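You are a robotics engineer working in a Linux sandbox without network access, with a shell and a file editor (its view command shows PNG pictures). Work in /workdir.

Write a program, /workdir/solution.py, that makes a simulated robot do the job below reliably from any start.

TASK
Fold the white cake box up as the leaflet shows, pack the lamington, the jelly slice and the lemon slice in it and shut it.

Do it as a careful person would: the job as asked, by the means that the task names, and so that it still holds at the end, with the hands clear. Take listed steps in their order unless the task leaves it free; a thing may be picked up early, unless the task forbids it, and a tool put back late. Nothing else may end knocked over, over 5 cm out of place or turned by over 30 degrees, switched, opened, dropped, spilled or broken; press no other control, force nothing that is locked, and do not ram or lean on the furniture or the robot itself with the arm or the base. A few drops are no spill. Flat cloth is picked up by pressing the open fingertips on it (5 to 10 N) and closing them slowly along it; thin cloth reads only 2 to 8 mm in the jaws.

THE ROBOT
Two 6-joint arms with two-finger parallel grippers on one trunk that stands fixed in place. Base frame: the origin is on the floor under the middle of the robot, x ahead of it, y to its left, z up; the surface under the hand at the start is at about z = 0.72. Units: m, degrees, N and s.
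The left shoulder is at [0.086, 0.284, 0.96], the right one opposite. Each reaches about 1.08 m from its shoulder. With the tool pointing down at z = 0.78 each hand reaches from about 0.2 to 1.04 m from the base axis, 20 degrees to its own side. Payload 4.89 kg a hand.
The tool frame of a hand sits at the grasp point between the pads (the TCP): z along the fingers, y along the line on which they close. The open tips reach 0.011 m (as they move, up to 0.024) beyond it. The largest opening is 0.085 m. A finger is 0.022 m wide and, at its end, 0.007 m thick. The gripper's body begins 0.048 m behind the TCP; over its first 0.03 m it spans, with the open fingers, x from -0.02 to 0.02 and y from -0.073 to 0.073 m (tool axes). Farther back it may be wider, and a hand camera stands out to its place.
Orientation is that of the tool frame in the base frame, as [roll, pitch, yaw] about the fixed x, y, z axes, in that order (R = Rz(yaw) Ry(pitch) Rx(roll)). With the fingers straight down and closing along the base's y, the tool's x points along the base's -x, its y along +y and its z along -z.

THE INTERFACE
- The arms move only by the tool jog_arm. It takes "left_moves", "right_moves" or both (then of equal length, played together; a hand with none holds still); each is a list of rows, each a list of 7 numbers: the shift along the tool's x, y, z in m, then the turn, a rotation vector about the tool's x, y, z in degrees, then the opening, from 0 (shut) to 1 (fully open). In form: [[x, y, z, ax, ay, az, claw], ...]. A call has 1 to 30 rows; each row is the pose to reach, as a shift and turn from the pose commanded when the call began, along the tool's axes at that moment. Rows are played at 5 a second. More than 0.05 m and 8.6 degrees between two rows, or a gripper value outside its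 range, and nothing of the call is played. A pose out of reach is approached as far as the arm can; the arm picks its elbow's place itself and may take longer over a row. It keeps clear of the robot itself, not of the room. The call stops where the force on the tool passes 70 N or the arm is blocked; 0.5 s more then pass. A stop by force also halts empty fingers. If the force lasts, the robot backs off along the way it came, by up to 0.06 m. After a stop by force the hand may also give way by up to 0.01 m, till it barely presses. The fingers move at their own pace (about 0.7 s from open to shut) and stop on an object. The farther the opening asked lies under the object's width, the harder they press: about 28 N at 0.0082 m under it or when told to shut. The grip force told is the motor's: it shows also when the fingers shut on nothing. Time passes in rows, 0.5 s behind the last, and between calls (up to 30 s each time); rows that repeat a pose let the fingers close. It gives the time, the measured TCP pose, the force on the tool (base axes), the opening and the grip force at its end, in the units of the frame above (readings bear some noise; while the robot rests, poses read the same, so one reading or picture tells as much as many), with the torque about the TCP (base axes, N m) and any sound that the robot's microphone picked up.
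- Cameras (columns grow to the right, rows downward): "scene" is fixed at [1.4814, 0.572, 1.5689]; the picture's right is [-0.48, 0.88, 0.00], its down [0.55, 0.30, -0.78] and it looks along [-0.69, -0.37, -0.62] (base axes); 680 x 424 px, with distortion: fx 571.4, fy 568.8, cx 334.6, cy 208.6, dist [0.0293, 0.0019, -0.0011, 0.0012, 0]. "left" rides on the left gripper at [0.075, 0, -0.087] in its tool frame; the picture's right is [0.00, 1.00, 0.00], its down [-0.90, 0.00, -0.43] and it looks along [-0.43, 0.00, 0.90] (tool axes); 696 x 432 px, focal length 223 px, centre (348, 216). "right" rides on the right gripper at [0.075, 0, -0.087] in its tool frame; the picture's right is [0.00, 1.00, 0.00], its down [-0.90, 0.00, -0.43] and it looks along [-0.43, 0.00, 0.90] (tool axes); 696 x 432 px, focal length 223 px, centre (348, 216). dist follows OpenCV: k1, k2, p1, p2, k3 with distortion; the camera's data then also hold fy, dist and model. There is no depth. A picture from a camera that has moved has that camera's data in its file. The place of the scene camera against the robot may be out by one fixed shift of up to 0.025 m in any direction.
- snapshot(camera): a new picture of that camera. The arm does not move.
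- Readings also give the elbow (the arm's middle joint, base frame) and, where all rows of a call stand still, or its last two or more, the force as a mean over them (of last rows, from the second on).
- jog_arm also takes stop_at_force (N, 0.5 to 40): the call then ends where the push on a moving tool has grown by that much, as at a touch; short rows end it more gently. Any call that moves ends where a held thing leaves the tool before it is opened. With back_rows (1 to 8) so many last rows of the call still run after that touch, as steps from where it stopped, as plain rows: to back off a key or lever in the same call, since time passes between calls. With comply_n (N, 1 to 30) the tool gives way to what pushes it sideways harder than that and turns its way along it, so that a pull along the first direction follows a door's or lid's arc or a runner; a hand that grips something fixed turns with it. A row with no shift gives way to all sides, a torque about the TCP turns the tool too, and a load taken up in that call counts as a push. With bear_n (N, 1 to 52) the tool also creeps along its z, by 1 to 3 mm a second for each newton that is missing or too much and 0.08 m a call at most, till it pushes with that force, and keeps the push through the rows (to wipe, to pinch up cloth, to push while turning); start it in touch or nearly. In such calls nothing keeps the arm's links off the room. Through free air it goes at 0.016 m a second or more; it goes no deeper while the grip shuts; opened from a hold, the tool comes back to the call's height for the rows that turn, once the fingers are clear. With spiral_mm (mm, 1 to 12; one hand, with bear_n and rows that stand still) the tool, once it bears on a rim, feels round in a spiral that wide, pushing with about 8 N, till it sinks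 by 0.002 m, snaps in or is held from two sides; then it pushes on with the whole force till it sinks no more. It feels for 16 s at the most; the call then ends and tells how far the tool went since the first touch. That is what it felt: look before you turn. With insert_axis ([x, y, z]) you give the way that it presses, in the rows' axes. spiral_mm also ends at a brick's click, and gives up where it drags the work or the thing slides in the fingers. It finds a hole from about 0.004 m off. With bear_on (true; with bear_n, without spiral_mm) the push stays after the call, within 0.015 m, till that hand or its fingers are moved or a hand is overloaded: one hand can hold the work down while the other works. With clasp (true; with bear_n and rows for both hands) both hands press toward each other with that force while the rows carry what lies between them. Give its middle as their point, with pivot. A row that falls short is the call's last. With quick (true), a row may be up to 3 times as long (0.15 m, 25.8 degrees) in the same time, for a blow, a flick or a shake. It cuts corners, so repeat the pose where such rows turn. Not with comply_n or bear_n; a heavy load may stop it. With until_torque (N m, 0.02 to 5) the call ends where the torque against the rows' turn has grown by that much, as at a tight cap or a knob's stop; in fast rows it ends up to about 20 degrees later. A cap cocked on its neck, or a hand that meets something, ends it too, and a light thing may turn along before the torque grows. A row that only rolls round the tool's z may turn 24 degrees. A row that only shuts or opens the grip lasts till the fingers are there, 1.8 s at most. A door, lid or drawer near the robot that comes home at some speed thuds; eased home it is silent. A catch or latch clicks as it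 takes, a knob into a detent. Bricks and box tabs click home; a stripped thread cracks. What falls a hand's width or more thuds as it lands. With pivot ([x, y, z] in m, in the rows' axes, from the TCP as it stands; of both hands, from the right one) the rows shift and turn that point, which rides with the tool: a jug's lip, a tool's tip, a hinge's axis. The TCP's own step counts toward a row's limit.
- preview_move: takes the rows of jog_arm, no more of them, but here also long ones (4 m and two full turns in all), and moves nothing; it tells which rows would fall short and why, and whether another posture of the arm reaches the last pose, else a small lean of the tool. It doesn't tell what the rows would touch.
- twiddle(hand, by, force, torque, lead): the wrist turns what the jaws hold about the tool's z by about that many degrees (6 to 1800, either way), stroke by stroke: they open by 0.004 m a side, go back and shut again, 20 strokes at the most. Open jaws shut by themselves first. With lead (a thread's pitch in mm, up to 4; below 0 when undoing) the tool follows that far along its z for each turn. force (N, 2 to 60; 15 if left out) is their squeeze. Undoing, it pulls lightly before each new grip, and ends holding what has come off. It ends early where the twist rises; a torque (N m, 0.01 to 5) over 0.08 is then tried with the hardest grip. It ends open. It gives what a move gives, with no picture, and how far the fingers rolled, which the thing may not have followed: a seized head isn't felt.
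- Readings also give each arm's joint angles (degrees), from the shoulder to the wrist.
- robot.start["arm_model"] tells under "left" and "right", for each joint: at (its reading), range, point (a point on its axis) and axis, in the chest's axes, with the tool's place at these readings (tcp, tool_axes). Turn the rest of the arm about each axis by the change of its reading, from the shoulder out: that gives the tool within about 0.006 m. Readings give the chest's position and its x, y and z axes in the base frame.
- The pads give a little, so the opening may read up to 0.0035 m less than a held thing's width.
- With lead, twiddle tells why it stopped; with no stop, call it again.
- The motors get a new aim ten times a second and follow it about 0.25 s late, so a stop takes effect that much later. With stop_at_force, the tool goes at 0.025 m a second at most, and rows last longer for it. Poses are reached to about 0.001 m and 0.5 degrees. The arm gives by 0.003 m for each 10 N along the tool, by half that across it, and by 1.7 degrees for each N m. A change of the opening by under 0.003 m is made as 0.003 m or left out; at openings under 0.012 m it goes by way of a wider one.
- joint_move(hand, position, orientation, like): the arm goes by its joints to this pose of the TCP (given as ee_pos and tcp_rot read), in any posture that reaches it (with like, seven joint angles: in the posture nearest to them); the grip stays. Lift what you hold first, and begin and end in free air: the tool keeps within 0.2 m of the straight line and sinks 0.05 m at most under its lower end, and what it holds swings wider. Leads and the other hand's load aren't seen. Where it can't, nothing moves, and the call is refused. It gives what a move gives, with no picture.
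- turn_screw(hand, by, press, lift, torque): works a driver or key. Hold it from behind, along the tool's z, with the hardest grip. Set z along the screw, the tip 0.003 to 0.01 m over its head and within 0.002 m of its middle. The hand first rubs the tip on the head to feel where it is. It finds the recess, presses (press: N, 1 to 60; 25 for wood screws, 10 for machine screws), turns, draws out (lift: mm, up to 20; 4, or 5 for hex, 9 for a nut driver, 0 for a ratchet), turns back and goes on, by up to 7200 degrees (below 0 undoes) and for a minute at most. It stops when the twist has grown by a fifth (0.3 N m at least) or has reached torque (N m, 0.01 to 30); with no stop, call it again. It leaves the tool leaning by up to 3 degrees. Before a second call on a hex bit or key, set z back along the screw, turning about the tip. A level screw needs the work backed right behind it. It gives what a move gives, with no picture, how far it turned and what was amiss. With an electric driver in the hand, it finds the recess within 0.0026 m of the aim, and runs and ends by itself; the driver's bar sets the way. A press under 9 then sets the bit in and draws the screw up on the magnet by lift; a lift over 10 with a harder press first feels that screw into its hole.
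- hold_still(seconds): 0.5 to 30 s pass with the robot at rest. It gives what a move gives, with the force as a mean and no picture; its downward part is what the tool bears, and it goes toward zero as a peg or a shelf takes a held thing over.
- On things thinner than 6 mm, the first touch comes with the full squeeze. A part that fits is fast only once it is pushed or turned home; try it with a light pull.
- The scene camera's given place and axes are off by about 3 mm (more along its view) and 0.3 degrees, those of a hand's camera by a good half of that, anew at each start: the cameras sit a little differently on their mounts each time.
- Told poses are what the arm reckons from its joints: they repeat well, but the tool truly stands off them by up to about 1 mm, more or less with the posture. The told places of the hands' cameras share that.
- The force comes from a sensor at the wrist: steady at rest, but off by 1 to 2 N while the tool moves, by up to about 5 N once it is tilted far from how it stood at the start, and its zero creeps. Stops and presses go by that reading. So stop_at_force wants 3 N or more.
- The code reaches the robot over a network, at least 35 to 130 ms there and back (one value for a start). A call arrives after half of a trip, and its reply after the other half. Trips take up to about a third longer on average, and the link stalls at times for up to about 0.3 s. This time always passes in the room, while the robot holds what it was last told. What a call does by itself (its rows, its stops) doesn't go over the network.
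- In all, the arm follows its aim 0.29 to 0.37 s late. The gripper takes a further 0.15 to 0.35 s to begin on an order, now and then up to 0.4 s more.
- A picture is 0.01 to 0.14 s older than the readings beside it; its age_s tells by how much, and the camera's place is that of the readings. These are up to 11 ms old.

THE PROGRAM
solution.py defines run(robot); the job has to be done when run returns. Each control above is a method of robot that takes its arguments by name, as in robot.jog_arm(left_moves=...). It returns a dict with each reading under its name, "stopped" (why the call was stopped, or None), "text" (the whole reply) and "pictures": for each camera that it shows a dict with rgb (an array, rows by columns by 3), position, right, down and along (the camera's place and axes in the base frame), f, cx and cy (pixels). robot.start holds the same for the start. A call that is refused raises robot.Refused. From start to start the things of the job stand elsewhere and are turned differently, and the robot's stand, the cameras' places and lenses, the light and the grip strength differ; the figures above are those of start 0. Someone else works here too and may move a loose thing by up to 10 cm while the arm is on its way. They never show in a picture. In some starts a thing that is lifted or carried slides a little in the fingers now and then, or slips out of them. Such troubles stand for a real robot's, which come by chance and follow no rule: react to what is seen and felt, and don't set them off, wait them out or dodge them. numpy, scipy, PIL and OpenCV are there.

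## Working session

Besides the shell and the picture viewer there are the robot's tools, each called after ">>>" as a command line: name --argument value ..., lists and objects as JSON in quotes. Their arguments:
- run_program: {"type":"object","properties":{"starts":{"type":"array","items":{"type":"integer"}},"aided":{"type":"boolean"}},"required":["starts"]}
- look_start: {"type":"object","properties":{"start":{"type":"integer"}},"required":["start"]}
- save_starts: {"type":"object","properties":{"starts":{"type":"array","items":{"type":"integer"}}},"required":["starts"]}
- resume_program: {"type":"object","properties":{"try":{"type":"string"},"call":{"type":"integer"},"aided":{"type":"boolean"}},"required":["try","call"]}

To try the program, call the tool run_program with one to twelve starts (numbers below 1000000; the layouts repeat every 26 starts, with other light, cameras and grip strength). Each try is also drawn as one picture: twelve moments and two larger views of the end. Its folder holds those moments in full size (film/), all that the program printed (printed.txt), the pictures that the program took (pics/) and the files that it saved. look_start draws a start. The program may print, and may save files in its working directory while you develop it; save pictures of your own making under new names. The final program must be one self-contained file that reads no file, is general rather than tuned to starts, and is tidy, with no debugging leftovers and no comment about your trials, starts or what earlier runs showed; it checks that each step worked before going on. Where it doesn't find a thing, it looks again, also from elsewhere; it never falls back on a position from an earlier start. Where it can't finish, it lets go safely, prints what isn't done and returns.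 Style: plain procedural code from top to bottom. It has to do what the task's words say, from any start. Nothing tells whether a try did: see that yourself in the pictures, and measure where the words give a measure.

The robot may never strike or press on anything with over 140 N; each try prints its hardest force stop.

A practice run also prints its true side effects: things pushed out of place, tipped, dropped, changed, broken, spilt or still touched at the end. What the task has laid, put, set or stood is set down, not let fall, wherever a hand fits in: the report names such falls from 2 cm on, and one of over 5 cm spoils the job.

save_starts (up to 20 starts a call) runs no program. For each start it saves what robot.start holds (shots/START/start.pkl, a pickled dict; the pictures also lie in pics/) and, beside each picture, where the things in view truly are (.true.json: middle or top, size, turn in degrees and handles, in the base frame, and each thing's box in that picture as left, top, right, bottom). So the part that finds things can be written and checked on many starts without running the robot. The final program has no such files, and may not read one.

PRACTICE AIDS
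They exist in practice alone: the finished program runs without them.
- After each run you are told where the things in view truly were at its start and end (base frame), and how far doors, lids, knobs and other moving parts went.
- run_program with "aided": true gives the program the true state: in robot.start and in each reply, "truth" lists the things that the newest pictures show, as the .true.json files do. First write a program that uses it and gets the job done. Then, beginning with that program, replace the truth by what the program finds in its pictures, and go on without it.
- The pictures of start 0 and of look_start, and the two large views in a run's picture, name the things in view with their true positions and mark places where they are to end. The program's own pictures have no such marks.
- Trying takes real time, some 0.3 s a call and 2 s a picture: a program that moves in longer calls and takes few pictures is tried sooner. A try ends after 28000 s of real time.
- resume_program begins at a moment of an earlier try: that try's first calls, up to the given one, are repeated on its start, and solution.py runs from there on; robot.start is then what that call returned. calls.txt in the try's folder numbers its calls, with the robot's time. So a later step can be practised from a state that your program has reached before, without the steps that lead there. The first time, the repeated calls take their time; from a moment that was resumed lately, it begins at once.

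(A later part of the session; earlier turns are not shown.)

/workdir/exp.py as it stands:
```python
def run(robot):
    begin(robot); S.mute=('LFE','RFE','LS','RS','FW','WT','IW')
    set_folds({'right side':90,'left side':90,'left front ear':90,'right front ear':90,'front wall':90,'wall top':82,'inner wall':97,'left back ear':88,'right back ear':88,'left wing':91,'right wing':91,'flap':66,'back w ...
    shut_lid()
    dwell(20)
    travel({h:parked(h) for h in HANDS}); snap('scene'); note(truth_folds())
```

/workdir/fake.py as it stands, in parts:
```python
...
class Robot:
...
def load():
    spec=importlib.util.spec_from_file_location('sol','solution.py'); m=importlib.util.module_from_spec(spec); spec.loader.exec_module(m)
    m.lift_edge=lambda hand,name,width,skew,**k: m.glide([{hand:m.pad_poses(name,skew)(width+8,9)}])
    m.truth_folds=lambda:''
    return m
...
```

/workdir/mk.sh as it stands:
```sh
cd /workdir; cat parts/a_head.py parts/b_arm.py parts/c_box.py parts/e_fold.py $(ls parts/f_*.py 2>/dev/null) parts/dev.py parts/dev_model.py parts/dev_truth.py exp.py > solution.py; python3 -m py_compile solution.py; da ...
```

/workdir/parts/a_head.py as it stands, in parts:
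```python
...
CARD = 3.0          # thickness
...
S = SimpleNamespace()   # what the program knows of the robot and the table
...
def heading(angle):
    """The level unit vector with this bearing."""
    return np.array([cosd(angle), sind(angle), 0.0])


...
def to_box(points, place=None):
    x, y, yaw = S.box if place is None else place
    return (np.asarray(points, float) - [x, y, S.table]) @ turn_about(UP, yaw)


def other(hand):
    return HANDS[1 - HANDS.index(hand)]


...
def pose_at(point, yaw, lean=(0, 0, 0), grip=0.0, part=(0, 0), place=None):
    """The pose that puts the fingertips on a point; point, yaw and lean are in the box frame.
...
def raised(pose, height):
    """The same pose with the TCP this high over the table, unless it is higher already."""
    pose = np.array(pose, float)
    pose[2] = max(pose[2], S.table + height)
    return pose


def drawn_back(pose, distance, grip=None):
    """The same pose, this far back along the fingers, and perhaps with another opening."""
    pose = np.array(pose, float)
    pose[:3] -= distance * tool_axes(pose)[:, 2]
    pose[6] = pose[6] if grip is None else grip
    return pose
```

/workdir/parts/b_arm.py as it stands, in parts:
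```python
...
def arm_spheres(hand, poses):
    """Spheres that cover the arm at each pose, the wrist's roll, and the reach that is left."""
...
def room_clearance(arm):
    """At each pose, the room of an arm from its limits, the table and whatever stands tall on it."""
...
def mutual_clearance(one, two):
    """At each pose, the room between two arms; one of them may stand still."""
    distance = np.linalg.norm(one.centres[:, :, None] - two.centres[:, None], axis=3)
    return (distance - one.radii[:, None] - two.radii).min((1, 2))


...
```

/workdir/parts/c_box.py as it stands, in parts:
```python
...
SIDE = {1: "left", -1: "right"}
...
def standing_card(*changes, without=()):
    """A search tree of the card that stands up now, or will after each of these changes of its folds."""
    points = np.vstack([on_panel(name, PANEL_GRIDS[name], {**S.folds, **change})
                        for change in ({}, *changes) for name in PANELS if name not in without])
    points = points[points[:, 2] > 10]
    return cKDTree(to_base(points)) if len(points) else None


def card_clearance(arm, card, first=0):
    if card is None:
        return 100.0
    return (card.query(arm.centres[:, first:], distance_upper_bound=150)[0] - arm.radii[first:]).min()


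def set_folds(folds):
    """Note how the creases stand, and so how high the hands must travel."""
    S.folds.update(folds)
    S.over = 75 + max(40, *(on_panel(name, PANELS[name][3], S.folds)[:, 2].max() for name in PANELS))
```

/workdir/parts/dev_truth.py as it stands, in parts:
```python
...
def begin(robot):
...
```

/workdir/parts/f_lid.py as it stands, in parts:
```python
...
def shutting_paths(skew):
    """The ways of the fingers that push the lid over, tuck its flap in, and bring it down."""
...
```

```bash
cd /workdir && cat parts/c_box.py parts/e_fold.py parts/f_lid.py
```

```text
# ---------------------------------------------------------------- the box's shape

SIDE = {1: "left", -1: "right"}
END = {1: "front", -1: "back"}


def both_halves(half):
    return half + [(x, -y) for x, y in half[::-1]]


def blank_panels():
    """Each panel: its parent, a point of its crease, the bearing in which it lies, its outline."""
    rim, roll, hinge = HALF_X + WALL, HALF_X + WALL + TOP, -HALF_X - WALL
    tip, nose = roll + INNER, hinge - LID
    panels = {
        "floor": (None, (0, 0), 0, both_halves([(HALF_X, HALF_Y), (-HALF_X, HALF_Y)])),
        "front wall": ("floor", (HALF_X, 0), 0, both_halves([(rim, HALF_Y), (HALF_X, HALF_Y)])),
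        "wall top": ("front wall", (rim, 0), 0, both_halves([(roll, 78), (rim, 78)])),
        "inner wall": ("wall top", (roll, 0), 0, both_halves(
            [(tip, 27), (tip + 3, 29), (tip + 3, 60), (tip, 62), (tip, 75.5), (roll, 78)])),
        "back wall": ("floor", (-HALF_X, 0), 180, both_halves([(-HALF_X, HALF_Y), (hinge, HALF_Y)])),
        "lid": ("back wall", (hinge, 0), 180, both_halves([(hinge, LID_HALF), (nose, LID_HALF)])),
        "flap": ("lid", (nose, 0), 180, both_halves([(nose, 72), (nose - FLAP, 60)])),
    }
    for sy in SIDE:
        edge = HALF_Y + WALL
        outline = [(EAR_X, HALF_Y), (EAR_X, edge), (-EAR_X, edge), (-EAR_X, HALF_Y)]
        panels[f"{SIDE[sy]} side"] = ("floor", (0, sy * HALF_Y), sy * 90, [(x, sy * y) for x, y in outline])
        outline = [(-145, LID_HALF), (-147, 88), (-158, 101), (-175, 112), (-194, 121), (-277, 121), (-293, LID_HALF)]
        panels[f"{SIDE[sy]} wing"] = ("lid", (-225, sy * LID_HALF), sy * 90, [(x, sy * y) for x, y in outline])
        for sx in END:
            outline = [(EAR_X, 84.5), (142, 84.5), (142, 121.5), (123, 132), (EAR_X, 132)]
            panels[f"{SIDE[sy]} {END[sx]} ear"] = (f"{SIDE[sy]} side", (sx * EAR_X, sy * 108), 90 - sx * 90,
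                                                   [(sx * x, sy * y) for x, y in outline])
    return panels


PANELS = blank_panels()


def panel_frame(name, folds):
    """The turn and shift that take a panel from the flat blank to where these folds put it."""
    parent, crease, outward, _ = PANELS[name]
    if parent is None:
        return np.eye(3), np.zeros(3)
    turn = turn_about(np.cross(heading(outward), UP), folds.get(name, 0.0))
    crease = np.array([*crease, CARD / 2])
    outer, shift = panel_frame(parent, folds)
    return outer @ turn, outer @ (crease - turn @ crease) + shift


def on_panel(name, points, folds, depth=CARD / 2):
    """Points (x, y) of the flat blank, on a folded panel; depth is 0 on its outer face."""
    turn, shift = panel_frame(name, folds)
    points = np.asarray(points, float)
    return np.concatenate([points, np.full((*points.shape[:-1], 1), depth)], -1) @ turn.T + shift


def panel_grid(name, pitch):
    """Points all over a flat panel and along its outline."""
    outline = np.array(PANELS[name][3], float)
    low, high = outline.min(0), outline.max(0)
    grid = np.mgrid[low[0]:high[0]:pitch, low[1]:high[1]:pitch].reshape(2, -1).T
    inside = [cv2.pointPolygonTest(outline.astype(np.float32), (float(x), float(y)), False) >= 0 for x, y in grid]
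    rim = [np.linspace(a, b, int(np.linalg.norm(b - a) / pitch) + 2) for a, b in zip(outline, np.roll(outline, -1, 0))]
    return np.vstack([grid[inside], *rim])


PANEL_GRIDS = {name: panel_grid(name, 9.0) for name in PANELS}


def standing_card(*changes, without=()):
    """A search tree of the card that stands up now, or will after each of these changes of its folds."""
    points = np.vstack([on_panel(name, PANEL_GRIDS[name], {**S.folds, **change})
                        for change in ({}, *changes) for name in PANELS if name not in without])
    points = points[points[:, 2] > 10]
    return cKDTree(to_base(points)) if len(points) else None


def card_clearance(arm, card, first=0):
    if card is None:
        return 100.0
    return (card.query(arm.centres[:, first:], distance_upper_bound=150)[0] - arm.radii[first:]).min()


def set_folds(folds):
    """Note how the creases stand, and so how high the hands must travel."""
    S.folds.update(folds)
    S.over = 75 + max(40, *(on_panel(name, PANELS[name][3], S.folds)[:, 2].max() for name in PANELS))


# ---------------------------------------------------------------- one hand holds, the other works

def hold_choices(spots):
    """Ways to press on one of these spots of the card, each with its cost."""
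    leans = [(0, way) for way in range(0, 180, 45)] + [(lean, way) for lean in (12, 22, 32) for way in range(0, 360, 45)]
    return [(cost + 0.15 * lean, pose_at((x, y, CARD + 0.2 * lean), way + flip, lean * heading(way)))
            for cost, x, y in spots for lean, way in leans for flip in (0, 180)]


def choose_hands(jobs, holds, card):
    """Pick the job (cost, style, path), its hand, and a hold for the other hand, for the most room."""
    best = (-np.inf, None)
    for worker in HANDS:
        holder = other(worker)
        good_holds = []
        for cost, pose in holds:
            arm = arm_spheres(holder, [pose, raised(pose, 90)])
            room = min(room_clearance(arm).min(), card_clearance(arm, card) + 10)
            if room > 3:
                arm.centres = arm.centres[:1]
                good_holds.append((cost, pose, arm, room))
        good_holds.sort(key=lambda hold: hold[0] - min(hold[3], 25))
        for job_cost, style, path in jobs:
            key_poses = filled([raised(path[0], S.over), *path], 40, 30)
            arm = arm_spheres(worker, key_poses[np.linspace(0, len(key_poses) - 1, min(len(key_poses), 14)).astype(int)])
            own_room = min(room_clearance(arm).min(), 25)
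            for hold_cost, pose, held, held_room in good_holds:
                if min(own_room, held_room) - job_cost - hold_cost > best[0]:
                    room = min(own_room, held_room, mutual_clearance(arm, held).min())
                    if room > 0 and room - job_cost - hold_cost > best[0]:
                        best = (room - job_cost - hold_cost, (worker, style, path, pose))
    if best[1] is None:
        raise Failed("the hands have no room at the box")
    note("choice", round(best[0]), best[1][0], best[1][1], "hold", to_box(best[1][3][:3]).round(), (best[1][3][3] - S.box[2]).round(), best[1][3][4:6].round())
    return best[1]


def press(hand, pose, push):
    """From just over the card, come down on it at this pose and keep bearing on it."""
    stroke(hand, [pose + [0, 0, 5, 0, 0, 0, 0]])
    if not stroke(hand, [pose - [0, 0, 6, 0, 0, 0, 0]], step=2.0, stop_at_force=4):
        raise Failed("the holding hand found no card")
    down = tool_axes(S.pose[hand]).T @ -UP
    play({hand: [S.pose[hand]] * 4}, bear_n=push, bear_on=True, insert_axis=down.tolist())
    S.holding = hand


def let_go():
    """Lift the holding hand off the card."""
    if S.holding:
        hand, S.holding = S.holding, None
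        stroke(hand, [S.pose[hand] + [0, 0, rise, 0, 0, 0, 0] for rise in (10, 16, 30)], step=8.0)
        S.pose[hand] = measured_pose(hand)


def set_up(jobs, spots, card, push):
    """Bring the hands to a job, with one of them holding the card down; give the other and its style."""
    worker, style, path, hold = choose_hands(jobs(), hold_choices(spots), card)
    holder = other(worker)
    travel({holder: hold + [0, 0, 20, 0, 0, 0, 0], worker: raised(path[0], S.over)})
    press(holder, hold, push)
    find_box()
    return worker, style


JAW = 85.0          # the widest opening
FINGER = 12.0       # thickness of a finger with the block behind its pad


def pad_poses(name, skew):
    """A maker of poses for work across the crease of a panel, with the fingers closing across it.

    It takes the distance out from the crease and the height of the lower edge of the outer finger's pad,
    the gap between the pads, and the outward lean of the wrist.
    """
    _, crease, outward, _ = PANELS[name]

    def pad(distance, height, gap=66.0, lean=3.5):
        return pose_at(np.array([*crease, height]) + distance * heading(outward), outward + skew,
                       lean * heading(outward), gap / JAW, (0, gap / 2 * sind(skew)))
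    return pad


def lift_edge(hand, name, width, skew, squeeze=15.0, clear=6.0):
    """Press the pad on the edge of a flat panel, lift it by friction till its crease takes a set, and get under it."""
    pad, out = pad_poses(name, skew), heading(PANELS[name][2])
    for _ in range(3):
        glide([{hand: pad(width + clear, 9)}])
        if not stroke(hand, [pad(width + clear, -5)], step=2.0, stop_at_force=3):
            raise Failed("no table under the lifting hand")
        low = fingertip(hand, (0, 33 * sind(skew)))[2] - 0.4
        rest = force(hand) @ out
        reach = width - squeeze / 2.8
        for _ in range(3):
            stroke(hand, [pad(reach, low)] * 2, step=2.5)
            missing = squeeze - (force(hand) @ out - rest)
            note("  edge", low, reach - width, fingertip(hand, (0, 33 * sind(skew))), force(hand))
            if abs(missing) < 3.0:
                break
            reach -= np.clip(missing / 2.6, -3, 4)
        stroke(hand, [pad(reach * cosd(a), low + (width + reach) / 2 * sind(a)) for a in np.linspace(0, 40, 7)])
        held = force(hand) @ out - rest > 3.0
        note("  lifted", held, force(hand), truth_folds())
        stroke(hand, [pad(width + 1, width * 0.62), pad(width + 8, width * 0.45), pad(width + 8, 9)], step=8.0)
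        if held:
            return
    raise Failed(f"the edge of the {name} slipped off the pad")


def bend_path(pad, width, angle, lean):
    """The way of a pad that takes a panel at its lifted edge and pushes it over to this angle."""
    below = width * 0.2
    path = [pad(width + 6, 1.8)]
    for a in (14, 25, 37, 50, 63, 76):
        tilt = np.interp(a, [30, 80], [3.5, lean])
        height = max(1.8, CARD / 2 * (1 - cosd(a)) + width * sind(a) - below)
        on_edge = width * cosd(a) + CARD / 2 * sind(a) - below * np.tan(np.radians(tilt)) - 1.0
        on_face = (height - CARD / 2) / np.tan(np.radians(a)) + CARD / 2 / sind(a)
        path.append(pad(max(on_edge, on_face), height, np.interp(a, [35, 80], [66, 32]), tilt))
    radius = width - below
    return path + [pad(radius * cosd(a) + CARD / 2 * sind(a), CARD / 2 * (1 - cosd(a)) + radius * sind(a), 32, lean)
                   for a in np.linspace(90, angle, 7)]


def dwell(seconds):
    S.last = S.robot.hold_still(seconds=seconds)
    trace()


def fold_flat_panel(name, width, angle, spots, seconds=5):
    """Raise a panel that lies on the table and keep it bent well past upright, so that it stays standing."""
    def jobs():
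        return [(0.1 * abs(lean - 12), (skew, lean), bend_path(pad_poses(name, skew), width, angle, lean))
                for skew in (90, -90) for lean in (4, 12, 20)]

    hand, (skew, lean) = set_up(jobs, spots, standing_card({name: 90}, {name: angle}), 35)
    lift_edge(hand, name, width, skew)
    pad = pad_poses(name, skew)
    path = bend_path(pad, width, angle, lean)
    stroke(hand, path)
    dwell(seconds)
    snap("scene")
    note("  pushed", force(hand), truth_folds())
    stroke(hand, [*path[:6:-1], pad(25, width - 8, 60, lean), pad(28, width + 25, 60, lean)], step=12.0)
    let_go()
    set_folds({name: 0.62 * (angle - 15)})
    snap("scene")
    note(name, truth_folds())


def on_inner_wall(wall, top, inner, radius):
    """A point of the inner wall's outer face at these folds, as distance from the front crease and height."""
    folds = {"front wall": wall, "wall top": top, "inner wall": inner}
    x, _, z = on_panel("inner wall", (HALF_X + WALL + TOP + radius, 0), folds, 0)
    return np.array([x - HALF_X, z])


def roll_paths(skew):
    """The ways of the fingers that crease the front wall's top, raise the wall, and turn the inner wall down."""
    pad = pad_poses("front wall", skew)
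    crease = [pad(WALL + TOP + INNER + 6, 1.8)]
    crease += [pad(*on_inner_wall(*folds, INNER) - [2, 8.5]) for folds in
               ((0, 8, 6), (6, 13, 9), (12, 21, 12), (17, 32, 13), (18, 45, 14), (15, 60, 14))]
    crease += [pad(*on_inner_wall(*folds, radius)) for *folds, radius in
               ((9, 78, 14, 42), (3, 98, 14, 41), (0, 118, 14, 39), (0, 138, 14, 37), (0, 150, 14, 37))]
    rise = [pad(WALL + 11, 1.8, 72)]
    rise += [pad(56 * cosd(a) + 2.5 * sind(a), max(1.8, 56 * sind(a) - 9), gap, lean) for a, gap, lean in
             ((14, 72, 3), (25, 72, 3), (37, 76, 5), (50, 80, 12), (62, 82, 22), (75, 82, 33), (86, 82, 42))]
    rise += [pad(5, 47, 54, 42)]
    down = []
    for fold, radius, lean in ((-35, 37, 39), (-20, 37, 29), (-5, 37, 18), (15, 37, 6), (30, 37, 0), (45, 37, 0), (60, 38, 0), (75, 39, 0), (86, 40, 0)):
        distance, height = on_inner_wall(90, 90, fold, radius)
        down.append(pad(2, height - (2 - distance) * np.tan(np.radians(lean)), (2 - distance) / cosd(lean), lean))
    return crease, rise, down


def roll_front_wall():
    def jobs():
        return [(0, skew, list(itertools.chain(*roll_paths(skew)))) for skew in (90, -90)]

    def show(tag):
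        note(tag, fingertip(hand, (0, S.last[hand + "_width"] * 500 * sind(skew))), force(hand), round(S.last[hand + "_width"] * 1000), truth_folds())

    hand, skew = set_up(jobs, [(0, -50, 0), (2, -35, 0), (1, -45, 20), (1, -45, -20)], standing_card(), 35)
    lift_edge(hand, "inner wall", INNER, skew)
    snap("scene")
    crease, rise, down = roll_paths(skew)
    for part in (crease[:3], crease[3:5], crease[5:7], crease[7:9], crease[9:]):
        stroke(hand, part)
        show("  crease")
    dwell(3)
    pad = pad_poses("front wall", skew)
    stroke(hand, [*crease[:6:-1], pad(WALL + 30, 35), pad(WALL + 25, 12)], step=12)
    show("creased")
    find_box()
    lift_edge(hand, "front wall", WALL + 4, skew, squeeze=13.0, clear=12.0)
    show("  let down")
    crease, rise, down = roll_paths(skew)
    for part in (rise[:4], rise[4:6], rise[6:8], rise[8:], *[[p] for p in down]):
        stroke(hand, part + part[-1:], step=5.0)
        snap("scene")
        show("  roll")
    play({hand: [pad(-3.4, 14, 0, 0)] * 5})
    show("  pinch")
    snap("scene"); snap(hand); snap(other(hand))
    play({hand: [pad(11.6, 16, 30, 0)] * 4})
    show("  open")
    snap("scene"); snap(hand); snap(other(hand))


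def ear_path(sx, sy, angle, yaw, lean):
    """The fingertip's way round the crease of an ear, from outside till the ear lies at this angle."""
    stand = S.folds[f"{SIDE[sy]} side"]
    first = S.folds.get(f"{SIDE[sy]} {END[sx]} ear", 0.0) - 18
    centre = np.array([sx * EAR_X, sy * (HALF_Y + 12 / np.tan(np.radians(stand))), 13.0])
    path = []
    for a in np.linspace(first, angle, 13):
        along, ahead = np.array([sx * cosd(a), -sy * sind(a), 0]), np.array([-sx * sind(a), -sy * cosd(a), 0])
        skew = bearing(ahead) - yaw
        tip = centre + 42 * along - (CARD / 2 + 11 * abs(cosd(skew)) + FINGER * abs(sind(skew))) * ahead
        if not path:
            path.append(pose_at(tip - 18 * ahead, yaw, -lean * ahead))
        path.append(pose_at(tip, yaw, -lean * ahead))
    return path


def fold_ear(sx, sy, angle=157):
    name = f"{SIDE[sy]} {END[sx]} ear"

    def jobs():
        return [(cost + yaw % 90 / 30, (yaw, lean), ear_path(sx, sy, angle, yaw, lean))
                for yaw in range(0, 360, 45) for cost, lean in ((0, 12), (4, 4))]

    spots = [(0, -sx * 30, -sy * 30), (0, -sx * 40, 0), (0, 0, -sy * 35), (0, -sx * 45, -sy * 40), (0, sx * 20, -sy * 45), (0, -sx * 50, sy * 30)]
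    hand, style = set_up(jobs, spots, standing_card({name: 90}), 25)
    path = ear_path(sx, sy, angle, *style)
    glide([{hand: path[0]}])
    stroke(hand, path, step=7.0)
    dwell(3)
    note("  ear", force(hand), truth_folds())
    stroke(hand, [*path[-2:-9:-1], raised(path[-8], 110)], step=10.0)
    let_go()
    set_folds({name: 90})
    note(name, truth_folds())


# ---------------------------------------------------------------- the lid

NOSE_X = -HALF_X - WALL - LID


def flap_grip(wall, lid, flap, yaw, gap=0.0, depth=18.0):
    """The pose that has the flap between the pads at these folds, with their ends this far from its crease."""
    point = on_panel("flap", (NOSE_X - depth, 0), {"back wall": wall, "lid": lid, "flap": flap})
    taut = 1.0 * np.array([-cosd(wall), 0, sind(wall)])
    return pose_at(point + taut, yaw, (wall + lid + flap - 90, 0, 0), gap / JAW)


def raising_path(yaw):
    flap = S.folds["flap"]
    return [flap_grip(wall, lid, flap - unbent, yaw) for wall, lid, unbent in
            ((0, 0, 0), (8, 2, 0), (18, 2, 0), (28, 2, 0), (38, 2, 0), (48, 2, 0), (58, 2, 4), (68, 2, 8), (79, 2, 13), (90, 3, 18))]


def raise_back_wall():
    """Take the flap and draw the lid and the back wall upright, so that the wall's crease is made."""
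    def jobs():
        return [(0, yaw, raising_path(yaw)) for yaw in (90, -90)]

    card = standing_card({"back wall": 45}, {"back wall": 90, "lid": 8})
    hand, yaw = set_up(jobs, [(0, 30, 0), (0, 30, 30), (0, 30, -30), (1, 10, 0)], card, 25)
    path = raising_path(yaw)
    glide([{hand: flap_grip(0, 0, S.folds["flap"], yaw, 28, 60)}])
    stroke(hand, [flap_grip(0, 0, S.folds["flap"], yaw, 28)], step=10.0)
    stroke(hand, [path[0]] * 4)
    note("  grip", S.last[hand + "_width"], force(hand))
    for part in (path[1:3], path[3:6], path[6:]):
        stroke(hand, part, step=12.0)
        snap("scene")
        note("  raise", force(hand), S.last[hand + "_width"] * 1000, truth_folds())
    dwell(4)
    stroke(hand, path[-2:4:-1], step=15.0)
    stroke(hand, [flap_grip(48, 2, S.folds["flap"], yaw, 40)] * 3)
    stroke(hand, [flap_grip(48, 2, S.folds["flap"], yaw, 40, 60)], step=12.0)
    let_go()
    set_folds({"back wall": 42})
    snap("scene")
    note("back wall", truth_folds())


def on_lid(wall, lid, back=0.0):
    """The lid's outer face, this far back from its nose, as distance out from the back crease and height."""
    x, _, z = on_panel("lid", (NOSE_X + back, 0), {"back wall": wall, "lid": lid}, 0)
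    return np.array([-HALF_X - x, z])


def shutting_paths(skew):
    """The ways of the fingers that push the lid over, tuck its flap in, and bring it down."""
    pad = pad_poses("back wall", skew)
    rest = S.folds["back wall"]
    over = [pad(*on_lid(rest, 0) + [30, -14], 80, 10)]
    over += [pad(*on_lid(wall, lid) - [2.5, 14], 80, 10) for wall, lid in zip(np.linspace(rest, 90, 7), (0, 1, 2, 2, 3, 4, 5))]
    over += [pad(*on_lid(90, lid, back), 80, lean) for lid, back, lean in ((6, 28, 10), (15, 28, 8), (25, 28, 6), (35, 28, 5))]
    tuck = [pad(*on_lid(90, lid, 27), gap, lean) for lid, gap, lean in ((46, 80, 5), (57, 80, 5), (58, 50, 4))]
    for lid, flap in ((59, 72), (60, 84), (62, 96), (65, 106), (69, 112), (73, 112), (77.5, 112)):
        rear = on_lid(90, lid, 27)
        x, _, z = on_panel("flap", (NOSE_X - 25, 0), {"back wall": 90, "lid": lid, "flap": flap}, 0)
        span = rear - [-HALF_X - x, z]
        tuck.append(pad(*rear, np.linalg.norm(span), -bearing(span)))
    down = [pad(*on_lid(90, lid, 26), gap, lean) for lid, gap, lean in ((78.5, 36, -30), (80, 44, -16), (83, 56, -4), (88, 66, 4), (92, 66, 6))]
    return over, tuck, down


def shut_lid():
    def show(tag):
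        snap("scene"); snap(hand)
        note(tag, force(hand), round(S.last[hand + "_width"] * 1000), truth_folds())

    card = standing_card({"back wall": 65}, {"back wall": 90}, {"back wall": 90, "lid": 20}, {"back wall": 90, "lid": 35},
                         without=("front wall", "wall top", "inner wall", "left front ear", "right front ear"))
    holds = [(0.1 * lean, pose_at((HALF_X - TOP / 2, sy * 20, 30), yaw, (0, sy * lean, 0)))
             for sy in SIDE for yaw in (90, -90) for lean in (25, 35, 44)]
    hand, skew, path, hold = choose_hands([(0, skew, shutting_paths(skew)[0]) for skew in (90, -90)], holds, card)
    holder = other(hand)
    travel({holder: drawn_back(hold, 60, 0.4), hand: raised(path[0], S.over)})
    stroke(holder, [drawn_back(hold, 0, 0.4)], step=10.0)
    stroke(holder, [hold] * 4)
    note("  pinch", S.last[holder + "_width"] * 1000, force(holder), truth_folds())
    find_box()
    over, tuck, down = shutting_paths(skew)
    glide([{hand: over[0]}])
    for part in (over[1:5], over[5:8], over[8:10], over[10:]):
        stroke(hand, part, step=10.0)
        show("  over")
    stroke(holder, [drawn_back(hold, 0, 0.35)] * 3)
    glide([{holder: drawn_back(hold, 110, 0.35)}])
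    set_folds({"back wall": 90, "lid": 35})
    travel({holder: parked(holder)})
    show("  alone")
    for part in (tuck[:2], tuck[2:3], tuck[3:5], tuck[5:7], tuck[7:9], tuck[9:], down[:2], down[2:]):
        stroke(hand, part, step=5.0)
        show("  tuck")
    dwell(6)
    show("  pressed")
    stroke(hand, [raised(down[-1], 150)], step=10.0)
    show("shut")
```

```bash
cd /workdir && cat parts/dev.py parts/dev_model.py parts/dev_truth.py parts/exp.py fake.py
```

```text
# ---------------------------------------------------------------- dev only
import pickle, time
np.set_printoptions(precision=1, suppress=True, linewidth=200)
def note(*a):
    print(f"{S.last['time_s']:.0f}", *[round(x,1) if isinstance(x,float) else x for x in a])
def short(n):
    n=n.replace('white cake box','').strip().replace('lid wing','wing').replace('lid flap','flap') or 'box'
    return n.replace('left','@').replace('right','left').replace('@','right')
def trace(r=None):
    r=r or S.last
    for t in r.get('truth',[]): S.T[short(t['name'])]=dict(t,time=r.get('time_s'))
    S.fresh={short(t['name']) for t in r.get('truth',[])}
    extra=[l[:160] for l in r['text'].split('\n') if not l.startswith(('left_','right_','chest','time_s','left joints','right joints','truth','stops so far')) and 'as much as was asked' not in l]
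    if extra and 'left_ee_pos' in r: print('   >>',extra)
def truth_folds():
    ab=lambda k:''.join(w[0] for w in k.split()).upper() if ' ' in k else k
    b=truth_box(); d=to_box([b[0],b[1],0])
    return f"box({d[0]:.1f},{d[1]:.1f},{b[2]-S.box[2]:.1f}){'' if 'box' in S.fresh else '?'} "+' '.join(f"{ab(k)}={v['now']:.0f}{'' if k in S.fresh else '?'}" for k,v in sorted(S.T.items()) if 'now' in v and abs(v['now'])>1.5 and ab(k) not in getattr(S,'mute',()))
def snap(c,name=None):
    r=S.robot.snapshot(camera=c); trace(r)
    if name: pickle.dump(r,open(name+'.pkl','wb'))
    return r['pictures'][c]
def truth_box():
    b=S.T['box']; c=1000*np.array(b['centre'][:2]); yaw=b['yaw']-90
    P,Q=[[0,0]],[c]
    for n in PANELS:
        if n in S.fresh and n in S.T and PANELS[n][0]=='floor':
            P.append(PANELS[n][1]); Q.append(1000*np.array(S.T[n]['pivot'][:2]))
    P,Q=np.array(P,float),np.array(Q)
    f=lambda v:np.r_[(P@turn_about(UP,v[2])[:2,:2].T+v[:2]-Q).ravel(),(v[2]-yaw)*1.0]
    return optimize.least_squares(f,[*c,yaw]).x
def truth_leaflet():
    t=S.T.get('cake box leaflet')
    if not t: S.tall=None; return
    n=heading(t['yaw']-90); u=np.cross(UP,n); c=1000*np.array([*t['centre'][:2],0.72])
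    S.tall=cKDTree([c+u*a+n*(96-134*s)+UP*265*s for a in np.linspace(-210,210,29) for s in np.linspace(0,1,21)])
DEV_START={'arm_model': {'left': {'at': [-10.88, 9.58, 0.0, 105.31, 114.91, 90.0, -10.9], 'range': [[-170.0, 170.0], [-95.0, 112.0], [0.0, 0.0], [2.0, 164.0], [-66.0, 273.0], [-170.0, 170.0], [-175.0, 175.0]], 'point': [[0.06, 0.42, 0.0], [0.0861, 0.2845, 0.0], [0.0861, 0.2845, 0.0], [0.1308, 0.4265, 0.4191], [0.48, 0.4936, 0.2541], [0.504, 0.3689, 0.2541], [0.6022, 0.3878, 0.1541]], 'axis': [[0.0, 0.0, -1.0], [-0.1888, 0.982, 0.0], [0.0, 0.0, 0.0], [-0.1888, 0.982, 0.0], [0.1888, -0.982, 0.0], [0.982, 0.1888, 0.0004], [-0.0004, 0.0, 1.0]], 'slides': [0.0, 0.0, 0.0, 0.0, 0.0, 0.0, 0.0], 'tcp': [0.6023, 0.3878, 0.0121], 'tool_axes': [[-1.0, 0.0003, -0.0004], [0.0003, 1.0, 0.0], [0.0004, 0.0, -1.0]]}, 'right': {'at': [15.73, 9.86, 0.0, 101.51, 111.43, 90.0, 15.73], 'range': [[-170.0, 170.0], [-95.0, 112.0], [0.0, 0.0], [2.0, 164.0], [-66.0, 273.0], [-170.0, 170.0], [-175.0, 175.0]], 'point': [[0.06, -0.42, 0.0], [0.0226, -0.2872, 0.0], [0.0226, -0.2872, 0.0], [0.1282, -0.3935, 0.4187], [0.4795, -0.2946, 0.2759], [0.4451, -0.1723, 0.2759], [0.5415, -0.1452, 0.176]], 'axis': [[0.0, 0.0, 1.0], [-0.2711, 0.9625, 0.0], [0.0, 0.0, 0.0], [-0.2711, 0.9625, 0.0], [0.2711, -0.9625, 0.0], [-0.9625, -0.2711, -0.001], [0.001, 0.0002, -1.0]], 'slides': [0.0, 0.0, 0.0, 0.0, 0.0, 0.0, 0.0], 'tcp': [0.5416, -0.1452, 0.034], 'tool_axes': [[-1.0, 0.0001, -0.001], [0.0001, 1.0, 0.0002], [0.001, 0.0002, -1.0]]}}, 'chest axes': [[1.0, -0.0002, 0.0], [0.0002, 1.0, 0.0], [0.0, 0.0, 1.0]], 'chest position': [0.0, -0.0001, 0.9601]}
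def find_box():
    S.box=truth_box()
def begin(robot):
    S.robot,S.last,S.T,S.table,S.holding,S.folds=robot,robot.start,{},720.0,None,{}
    if 'arm_model' in robot.start: read_arm_model(robot.start)
    else: read_arm_model(DEV_START)
    if 'left_ee_pos' not in S.last: S.last=robot.hold_still(seconds=0.5)
    S.pose={h:np.array([0,0,0,0,0,0,0.0 if S.last[h+'_width']<0.003 else min(1,S.last[h+'_width']/0.085)]) for h in HANDS}
    S.pose={h:measured_pose(h) for h in HANDS}
    trace(robot.start); snap('scene'); find_box(); 
    S.T.setdefault('cake box leaflet',dict(centre=[0.645,-0.236,0.853],yaw=-174))
    truth_leaflet()
    set_folds({k:v['now'] for k,v in S.T.items() if 'now' in v})
# dry run of solution.py against a perfect kinematic robot (no contacts)
import pickle,json,sys,time,numpy as np,importlib.util
from scipy.spatial.transform import Rotation as R
class Robot:
    Refused=Exception
    def __init__(s,n):
        s.start=pickle.load(open(f'shots/{n}/start.pkl','rb')); T={}
        for c in ('scene','left','right'):
            for t in json.load(open(f'shots/{n}/pics/000_{c}.true.json'))['things']: T[t['name']]=t
        s.start['truth']=list(T.values()); s.r=dict(s.start); s.r['text']='time_s'; s.calls=0
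    def jog_arm(s,**k):
        s.calls+=1
        for h in ('left','right'):
            if h+'_moves' in k:
                rows=np.array(k[h+'_moves']); assert len(rows)<=30
                d=np.diff(np.vstack([np.zeros(7),rows]),axis=0); assert np.linalg.norm(d[:,:3],axis=1).max()<0.05,d
                q=R.from_rotvec(np.vstack([np.zeros(3),rows[:,3:6]]),degrees=True); assert np.degrees((q[:-1].inv()*q[1:]).magnitude()).max()<8.6
                A=R.from_euler('xyz',s.r[h+'_tcp_rot'],degrees=True); row=rows[-1].copy()
                if 'stop_at_force' in k: row[:3]*=0.6
                s.r[h+'_ee_pos']=list(np.array(s.r[h+'_ee_pos'])+A.apply(row[:3])); s.r[h+'_tcp_rot']=list((A*R.from_rotvec(row[3:6],degrees=True)).as_euler('xyz',degrees=True)); s.r[h+'_width']=row[6]*0.085
        s.r['time_s']+=0.5+0.2*len(rows); s.r['stopped']='touch' if 'stop_at_force' in k else None
        return dict(s.r)
    def snapshot(s,camera): return dict(s.r,pictures=s.start['pictures'])
    def hold_still(s,seconds): s.r['time_s']+=seconds; return dict(s.r)
def load():
    spec=importlib.util.spec_from_file_location('sol','solution.py'); m=importlib.util.module_from_spec(spec); spec.loader.exec_module(m)
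    m.lift_edge=lambda hand,name,width,skew,**k: m.glide([{hand:m.pad_poses(name,skew)(width+8,9)}])
    m.truth_folds=lambda:''
    return m
if __name__=='__main__':
    m=load()
    for n in sys.argv[1:]:
        t=time.time(); r=Robot(n); m.run(r); print('start',n,'calls',r.calls,'sim',r.r['time_s'],'cpu',time.time()-t)
```

```bash
cd /workdir && cat exp.py; ls runs | tail -5; sh mk.sh; cat runs/030_start0/printed.txt | tail -20
```

```text
def run(robot):
    begin(robot); S.mute=('LFE','RFE','LS','RS','FW','WT','IW')
    set_folds({'right side':90,'left side':90,'left front ear':90,'right front ear':90,'front wall':90,'wall top':82,'inner wall':97,'left back ear':88,'right back ear':88,'left wing':91,'right wing':91,'flap':66,'back wall':35})
    shut_lid()
    dwell(20)
    travel({h:parked(h) for h in HANDS}); snap('scene'); note(truth_folds())
027_start0
028_start0
029_start0
030_start0
031_start0
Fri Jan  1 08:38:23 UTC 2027
492 choice 9 left 90 hold [ 30. -13.  30.] 270.0 [ 11. -30.]
492 travel dip 0.0 5
517   grip 0.0 [3.6 0.7 1.3]
520   raise [ 5.5  1.2 -3.9] 3.3 box(-0.0,0.1,-0.1) flap=64 LBE=88 LW=92 lid=8 RBE=88 RW=91
523   raise [ 1.7 -2.9 -5.7] 3.3 box(-0.0,0.1,-0.1) flap=64 LBE=88 LW=92 lid=9 RBE=88 RW=91
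527   raise [-2.4 -6.2 -1.6] 3.3 box(0.5,0.2,-0.2) BW=86 flap=48 LBE=89 LW=92 lid=8 RBE=89 RW=91?
539 back wall box(0.2,-0.1,0.1) BW=35 flap=66 LBE=88 LW=92 RBE=88 RW=91
539 travel dip 0.0 3
545 box(0.2,0.0,0.1) BW=35 flap=66 LBE=88 LW=92 RBE=88? RW=91
```

```bash
cd /workdir && cat > tmp/dbg.py <<'EOF'
import sys; sys.path.insert(0,'.')
import fake, numpy as np
m=fake.load(); r=fake.Robot(sys.argv[1] if len(sys.argv)>1 else '0'); m.begin(r); S=m.S
m.set_folds({'right side':90,'left side':90,'left front ear':90,'right front ear':90,'front wall':90,'wall top':82,'inner wall':97,'left back ear':88,'right back ear':88,'left wing':91,'right wing':91,'flap':66,'back wall':35})
print(S.box)
card = m.standing_card({"back wall": 65}, {"back wall": 90}, {"back wall": 90, "lid": 20}, {"back wall": 90, "lid": 35},
                         without=("front wall", "wall top", "inner wall", "left front ear", "right front ear"))
for holder in m.HANDS:
  for sy in m.SIDE:
    for yaw in (90,-90):
      for lean in (0,12,25,35,44):
        pose=m.pose_at((m.HALF_X - m.TOP / 2, sy * 20, 30), yaw, (0, sy * lean, 0))
        arm=m.arm_spheres(holder,[pose,m.raised(pose,90)])
        out=[]
        for skew in (90,-90):
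            path=m.shutting_paths(skew)[0]
            w=m.arm_spheres(m.other(holder),np.array(path))
            held=m.arm_spheres(holder,[pose])
            out.append((round(m.room_clearance(w).min()),m.mutual_clearance(w,held).round()[[0,7,8,9,10,11]]))
        print(holder,sy,yaw,lean,'room',m.room_clearance(arm).round(),'card',round(m.card_clearance(arm,card)),out)
EOF
python3 tmp/dbg.py
```

```text
[630.  129.4  20.7]
left 1 90 0 room [ 88. 100.] card -13 [(100, array([159., -27., -26., -37., -45., -57.])), (100, array([159., -32., -37., -61., -60., -52.]))]
left 1 90 12 room [ 86. 100.] card -14 [(100, array([176.,  15.,  14.,   3.,  -6., -24.])), (100, array([176.,  -5., -11., -24., -39., -43.]))]
left 1 90 25 room [ 71. 100.] card -12 [(100, array([185.,  60.,  55.,  35.,  15.,   1.])), (100, array([185.,  44.,  38.,  26.,  14.,  -0.]))]
left 1 90 35 room [48. 88.] card -8 [(100, array([189.,  74.,  69.,  53.,  36.,  22.])), (100, array([189.,  74.,  69.,  53.,  36.,  22.]))]
left 1 90 44 room [25. 68.] card -7 [(100, array([193.,  91.,  85.,  69.,  52.,  39.])), (100, array([188.,  91.,  85.,  69.,  52.,  39.]))]
left 1 -90 0 room [ 88. 100.] card -13 [(100, array([159., -27., -26., -37., -45., -57.])), (100, array([159., -32., -37., -61., -60., -52.]))]
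left 1 -90 12 room [ 86. 100.] card -14 [(100, array([176.,  15.,  14.,   3.,  -6., -18.])), (100, array([176.,  -5., -11., -24., -39., -43.]))]
left 1 -90 25 room [ 71. 100.] card -12 [(100, array([185.,  52.,  47.,  25.,  -1., -25.])), (100, array([185.,  44.,  38.,  25.,  -1., -25.]))]
left 1 -90 35 room [55. 95.] card -8 [(100, array([189.,  54.,  49.,  28.,   6., -12.])), (100, array([189.,  54.,  49.,  28.,   6., -12.]))]
left 1 -90 44 room [39. 81.] card -7 [(100, array([193.,  64.,  59.,  40.,  22.,  10.])), (100, array([188.,  64.,  59.,  40.,  22.,  10.]))]
left -1 90 0 room [ 88. 100.] card -13 [(100, array([142., -40., -38., -59., -57., -60.])), (100, array([142., -39., -38., -43., -57., -60.]))]
left -1 90 12 room [ 86. 100.] card -14 [(100, array([119., -53., -52., -75., -68., -66.])), (100, array([119., -53., -52., -75., -68., -66.]))]
left -1 90 25 room [ 71. 100.] card -12 [(100, array([ 79., -18., -18., -38., -54., -59.])), (100, array([ 79., -26., -22., -40., -59., -56.]))]
left -1 90 35 room [55. 80.] card -8 [(100, array([ 45., -11., -12., -36., -53., -49.])), (100, array([ 45., -14.,  -1., -15., -29., -40.]))]
left -1 90 44 room [39. 48.] card -7 [(100, array([ 16., -31., -24., -35., -48., -58.])), (100, array([ 16., -34., -22., -35., -44., -58.]))]
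left -1 -90 0 room [ 88. 100.] card -13 [(100, array([142., -40., -38., -59., -57., -60.])), (100, array([142., -39., -38., -43., -57., -60.]))]
left -1 -90 12 room [ 86. 100.] card -14 [(100, array([119., -53., -52., -75., -68., -66.])), (100, array([119., -53., -52., -75., -68., -66.]))]
left -1 -90 25 room [ 71. 100.] card -12 [(100, array([ 79., -18., -18., -38., -54., -59.])), (100, array([ 79., -26., -22., -40., -59., -56.]))]
left -1 -90 35 room [48. 80.] card -8 [(100, array([ 45., -11., -12., -36., -53., -49.])), (100, array([ 45., -14.,  -1., -15., -29., -40.]))]
left -1 -90 44 room [25. 48.] card -7 [(100, array([ 16., -31., -24., -35., -48., -58.])), (100, array([ 16., -34., -22., -35., -44., -58.]))]
right 1 90 0 room [41. 38.] card -13 [(91, array([ 14., -58., -65., -73., -78., -66.])), (100, array([ 14., -58., -65., -73., -78., -66.]))]
right 1 90 12 room [18. 15.] card -14 [(91, array([ -7., -52., -55., -62., -66., -60.])), (100, array([ -7., -51., -55., -62., -66., -60.]))]
right 1 90 25 room [ -9. -12.] card -12 [(91, array([ -5., -44., -37., -59., -60., -74.])), (100, array([ -1., -46., -59., -59., -60., -74.]))]
right 1 90 35 room [-30. -33.] card -11 [(91, array([-23., -48., -57., -53., -66., -68.])), (100, array([ -5., -48., -57., -53., -66., -68.]))]
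right 1 90 44 room [-51. -53.] card -25 [(91, array([-35., -46., -50., -45., -57., -47.])), (100, array([-22., -46., -50., -45., -57., -47.]))]
right 1 -90 0 room [41. 38.] card -13 [(91, array([ 14., -58., -65., -73., -78., -66.])), (100, array([ 14., -58., -65., -73., -78., -66.]))]
right 1 -90 12 room [18. 15.] card -14 [(91, array([ -7., -52., -55., -62., -66., -60.])), (100, array([ -7., -51., -55., -62., -66., -60.]))]
right 1 -90 25 room [ -9. -12.] card -12 [(91, array([ -5., -44., -37., -59., -60., -74.])), (100, array([ -1., -46., -59., -59., -60., -74.]))]
right 1 -90 35 room [-30. -33.] card -11 [(91, array([-23., -48., -57., -53., -66., -68.])), (100, array([ -5., -48., -57., -53., -66., -68.]))]
right 1 -90 44 room [-51. -53.] card -25 [(91, array([-35., -46., -50., -45., -57., -47.])), (100, array([-22., -46., -50., -45., -57., -47.]))]
right -1 90 0 room [56. 52.] card -13 [(91, array([ 30., -31., -37., -49., -63., -49.])), (100, array([ 30., -55., -54., -59., -53., -54.]))]
right -1 90 12 room [73. 70.] card -14 [(91, array([ 52., -34., -44., -53., -63., -54.])), (100, array([ 52., -23., -25., -29., -31., -29.]))]
right -1 90 25 room [69. 86.] card -12 [(91, array([ 71.,   7.,  -1.,  -5., -12., -25.])), (100, array([ 71.,  29.,  25.,  22.,  -1., -25.]))]
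right -1 90 35 room [27. 45.] card -8 [(91, array([ 83.,  46.,  38.,  28.,   6., -12.])), (100, array([ 83.,  54.,  49.,  28.,   6., -12.]))]
right -1 90 44 room [-9. 10.] card -7 [(91, array([93., 64., 59., 40., 22., 10.])), (100, array([93., 64., 59., 40., 22., 10.]))]
right -1 -90 0 room [56. 52.] card -13 [(91, array([ 30., -31., -37., -49., -63., -49.])), (100, array([ 30., -55., -54., -59., -53., -54.]))]
right -1 -90 12 room [73. 70.] card -14 [(91, array([ 52., -34., -44., -53., -63., -54.])), (100, array([ 52., -23., -25., -29., -31., -29.]))]
right -1 -90 25 room [69. 86.] card -12 [(91, array([ 71.,   7.,  -1.,  -5., -12., -13.])), (100, array([71., 29., 25., 22., 15.,  1.]))]
right -1 -90 35 room [27. 45.] card -8 [(91, array([83., 46., 38., 35., 30., 22.])), (100, array([83., 68., 63., 53., 36., 22.]))]
right -1 -90 44 room [-9. 10.] card -7 [(91, array([93., 81., 73., 69., 52., 39.])), (100, array([93., 91., 85., 69., 52., 39.]))]
```

```bash
cd /workdir && cat >> tmp/dbg.py <<'EOF'
pose=m.pose_at((m.HALF_X - m.TOP / 2, 20, 30), 90, (0, 35, 0))
arm=m.arm_spheres('left',[pose,m.raised(pose,90)])
d,i=card.query(arm.centres); d=d-arm.radii
k=np.unravel_index(d.argmin(),d.shape); print(k,m.to_box(arm.centres[k]),m.to_box(card.data[i[k]]))
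print(S.folds)
EOF
python3 tmp/dbg.py | tail -3
```

```text
right -1 -90 44 room [-9. 10.] card -7 [(91, array([93., 81., 73., 69., 52., 39.])), (100, array([93., 91., 85., 69., 52., 39.]))]
(np.int64(1), np.int64(9)) [ 41.1  71.  143.2] [ 28.4  76.2 141.9]
{'left front ear': 90, 'left side': 90, 'right back ear': 88, 'right wing': 91, 'left back ear': 88, 'right side': 90, 'lid': 0.0, 'front wall': 90, 'back wall': 35, 'wall top': 82, 'right front ear': 90, 'inner wall': 97, 'left wing': 91, 'flap': 66}
```

```bash
cd /workdir && python3 - <<'EOF'
import re
p='parts/e_fold.py'; s=open(p).read()
s=s.replace('''    """Ways to press on one of these spots of the card, each with its cost."""
    leans = [(0, way) for way in range(0, 180, 45)] + [(lean, way) for lean in (12, 22, 32) for way in range(0, 360, 45)]
    return [(cost + 0.15 * lean, pose_at((x, y, CARD + 0.2 * lean), way + flip, lean * heading(way)))
            for cost, x, y in spots for lean, way in leans for flip in (0, 180)]
''','''    """Ways to press on one of these spots of the card: the cost, and the pose with its way out."""
    leans = [(0, way) for way in range(0, 180, 45)] + [(lean, way) for lean in (12, 22, 32) for way in range(0, 360, 45)]
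    holds = [(cost + 0.15 * lean, pose_at((x, y, CARD + 0.2 * lean), way + flip, lean * heading(way)))
             for cost, x, y in spots for lean, way in leans for flip in (0, 180)]
    return [(cost, [pose, raised(pose, 90)]) for cost, pose in holds]
''')
s=s.replace('''        for cost, pose in holds:
            arm = arm_spheres(holder, [pose, raised(pose, 90)])
''','''        for cost, (pose, *way_out) in holds:
            arm = arm_spheres(holder, [pose, *way_out])
''')
open(p,'w').write(s)
p='parts/f_lid.py'; s=open(p).read()
s=s.replace('''             for sy in SIDE for yaw in (90, -90) for lean in (25, 35, 44)]
''','''             for sy in SIDE for yaw in (90, -90) for lean in (25, 35, 44)]
    holds = [(cost, [pose, drawn_back(pose, 50, 0.35), drawn_back(pose, 110, 0.35)]) for cost, pose in holds]
''')
open(p,'w').write(s)
EOF
sh mk.sh; python3 fake.py 0
```

```text
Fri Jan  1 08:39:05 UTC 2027
0 choice 13 right 90 hold [83. 37. 47.] 90.0 [-16.  41.]
0 travel dip 0.0 3
8   pinch 0.0 [0. 0. 0.] 
14   over [0. 0. 0.] 80 
17   over [0. 0. 0.] 80 
18   over [0. 0. 0.] 80 
20   over [0. 0. 0.] 80 
23 travel dip 0.0 3
27   alone [0. 0. 0.] 80 
30   tuck [0. 0. 0.] 80 
31   tuck [0. 0. 0.] 50 
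32   tuck [0. 0. 0.] 41 
34   tuck [0. 0. 0.] 34 
35   tuck [0. 0. 0.] 32 
37   tuck [0. 0. 0.] 32 
38   tuck [0. 0. 0.] 44 
40   tuck [0. 0. 0.] 66 
46   pressed [0. 0. 0.] 66 
48 shut [0. 0. 0.] 66 
68 travel dip 0.0 3
73 
start 0 calls 21 sim 73.1 cpu 0.11114907264709473
```

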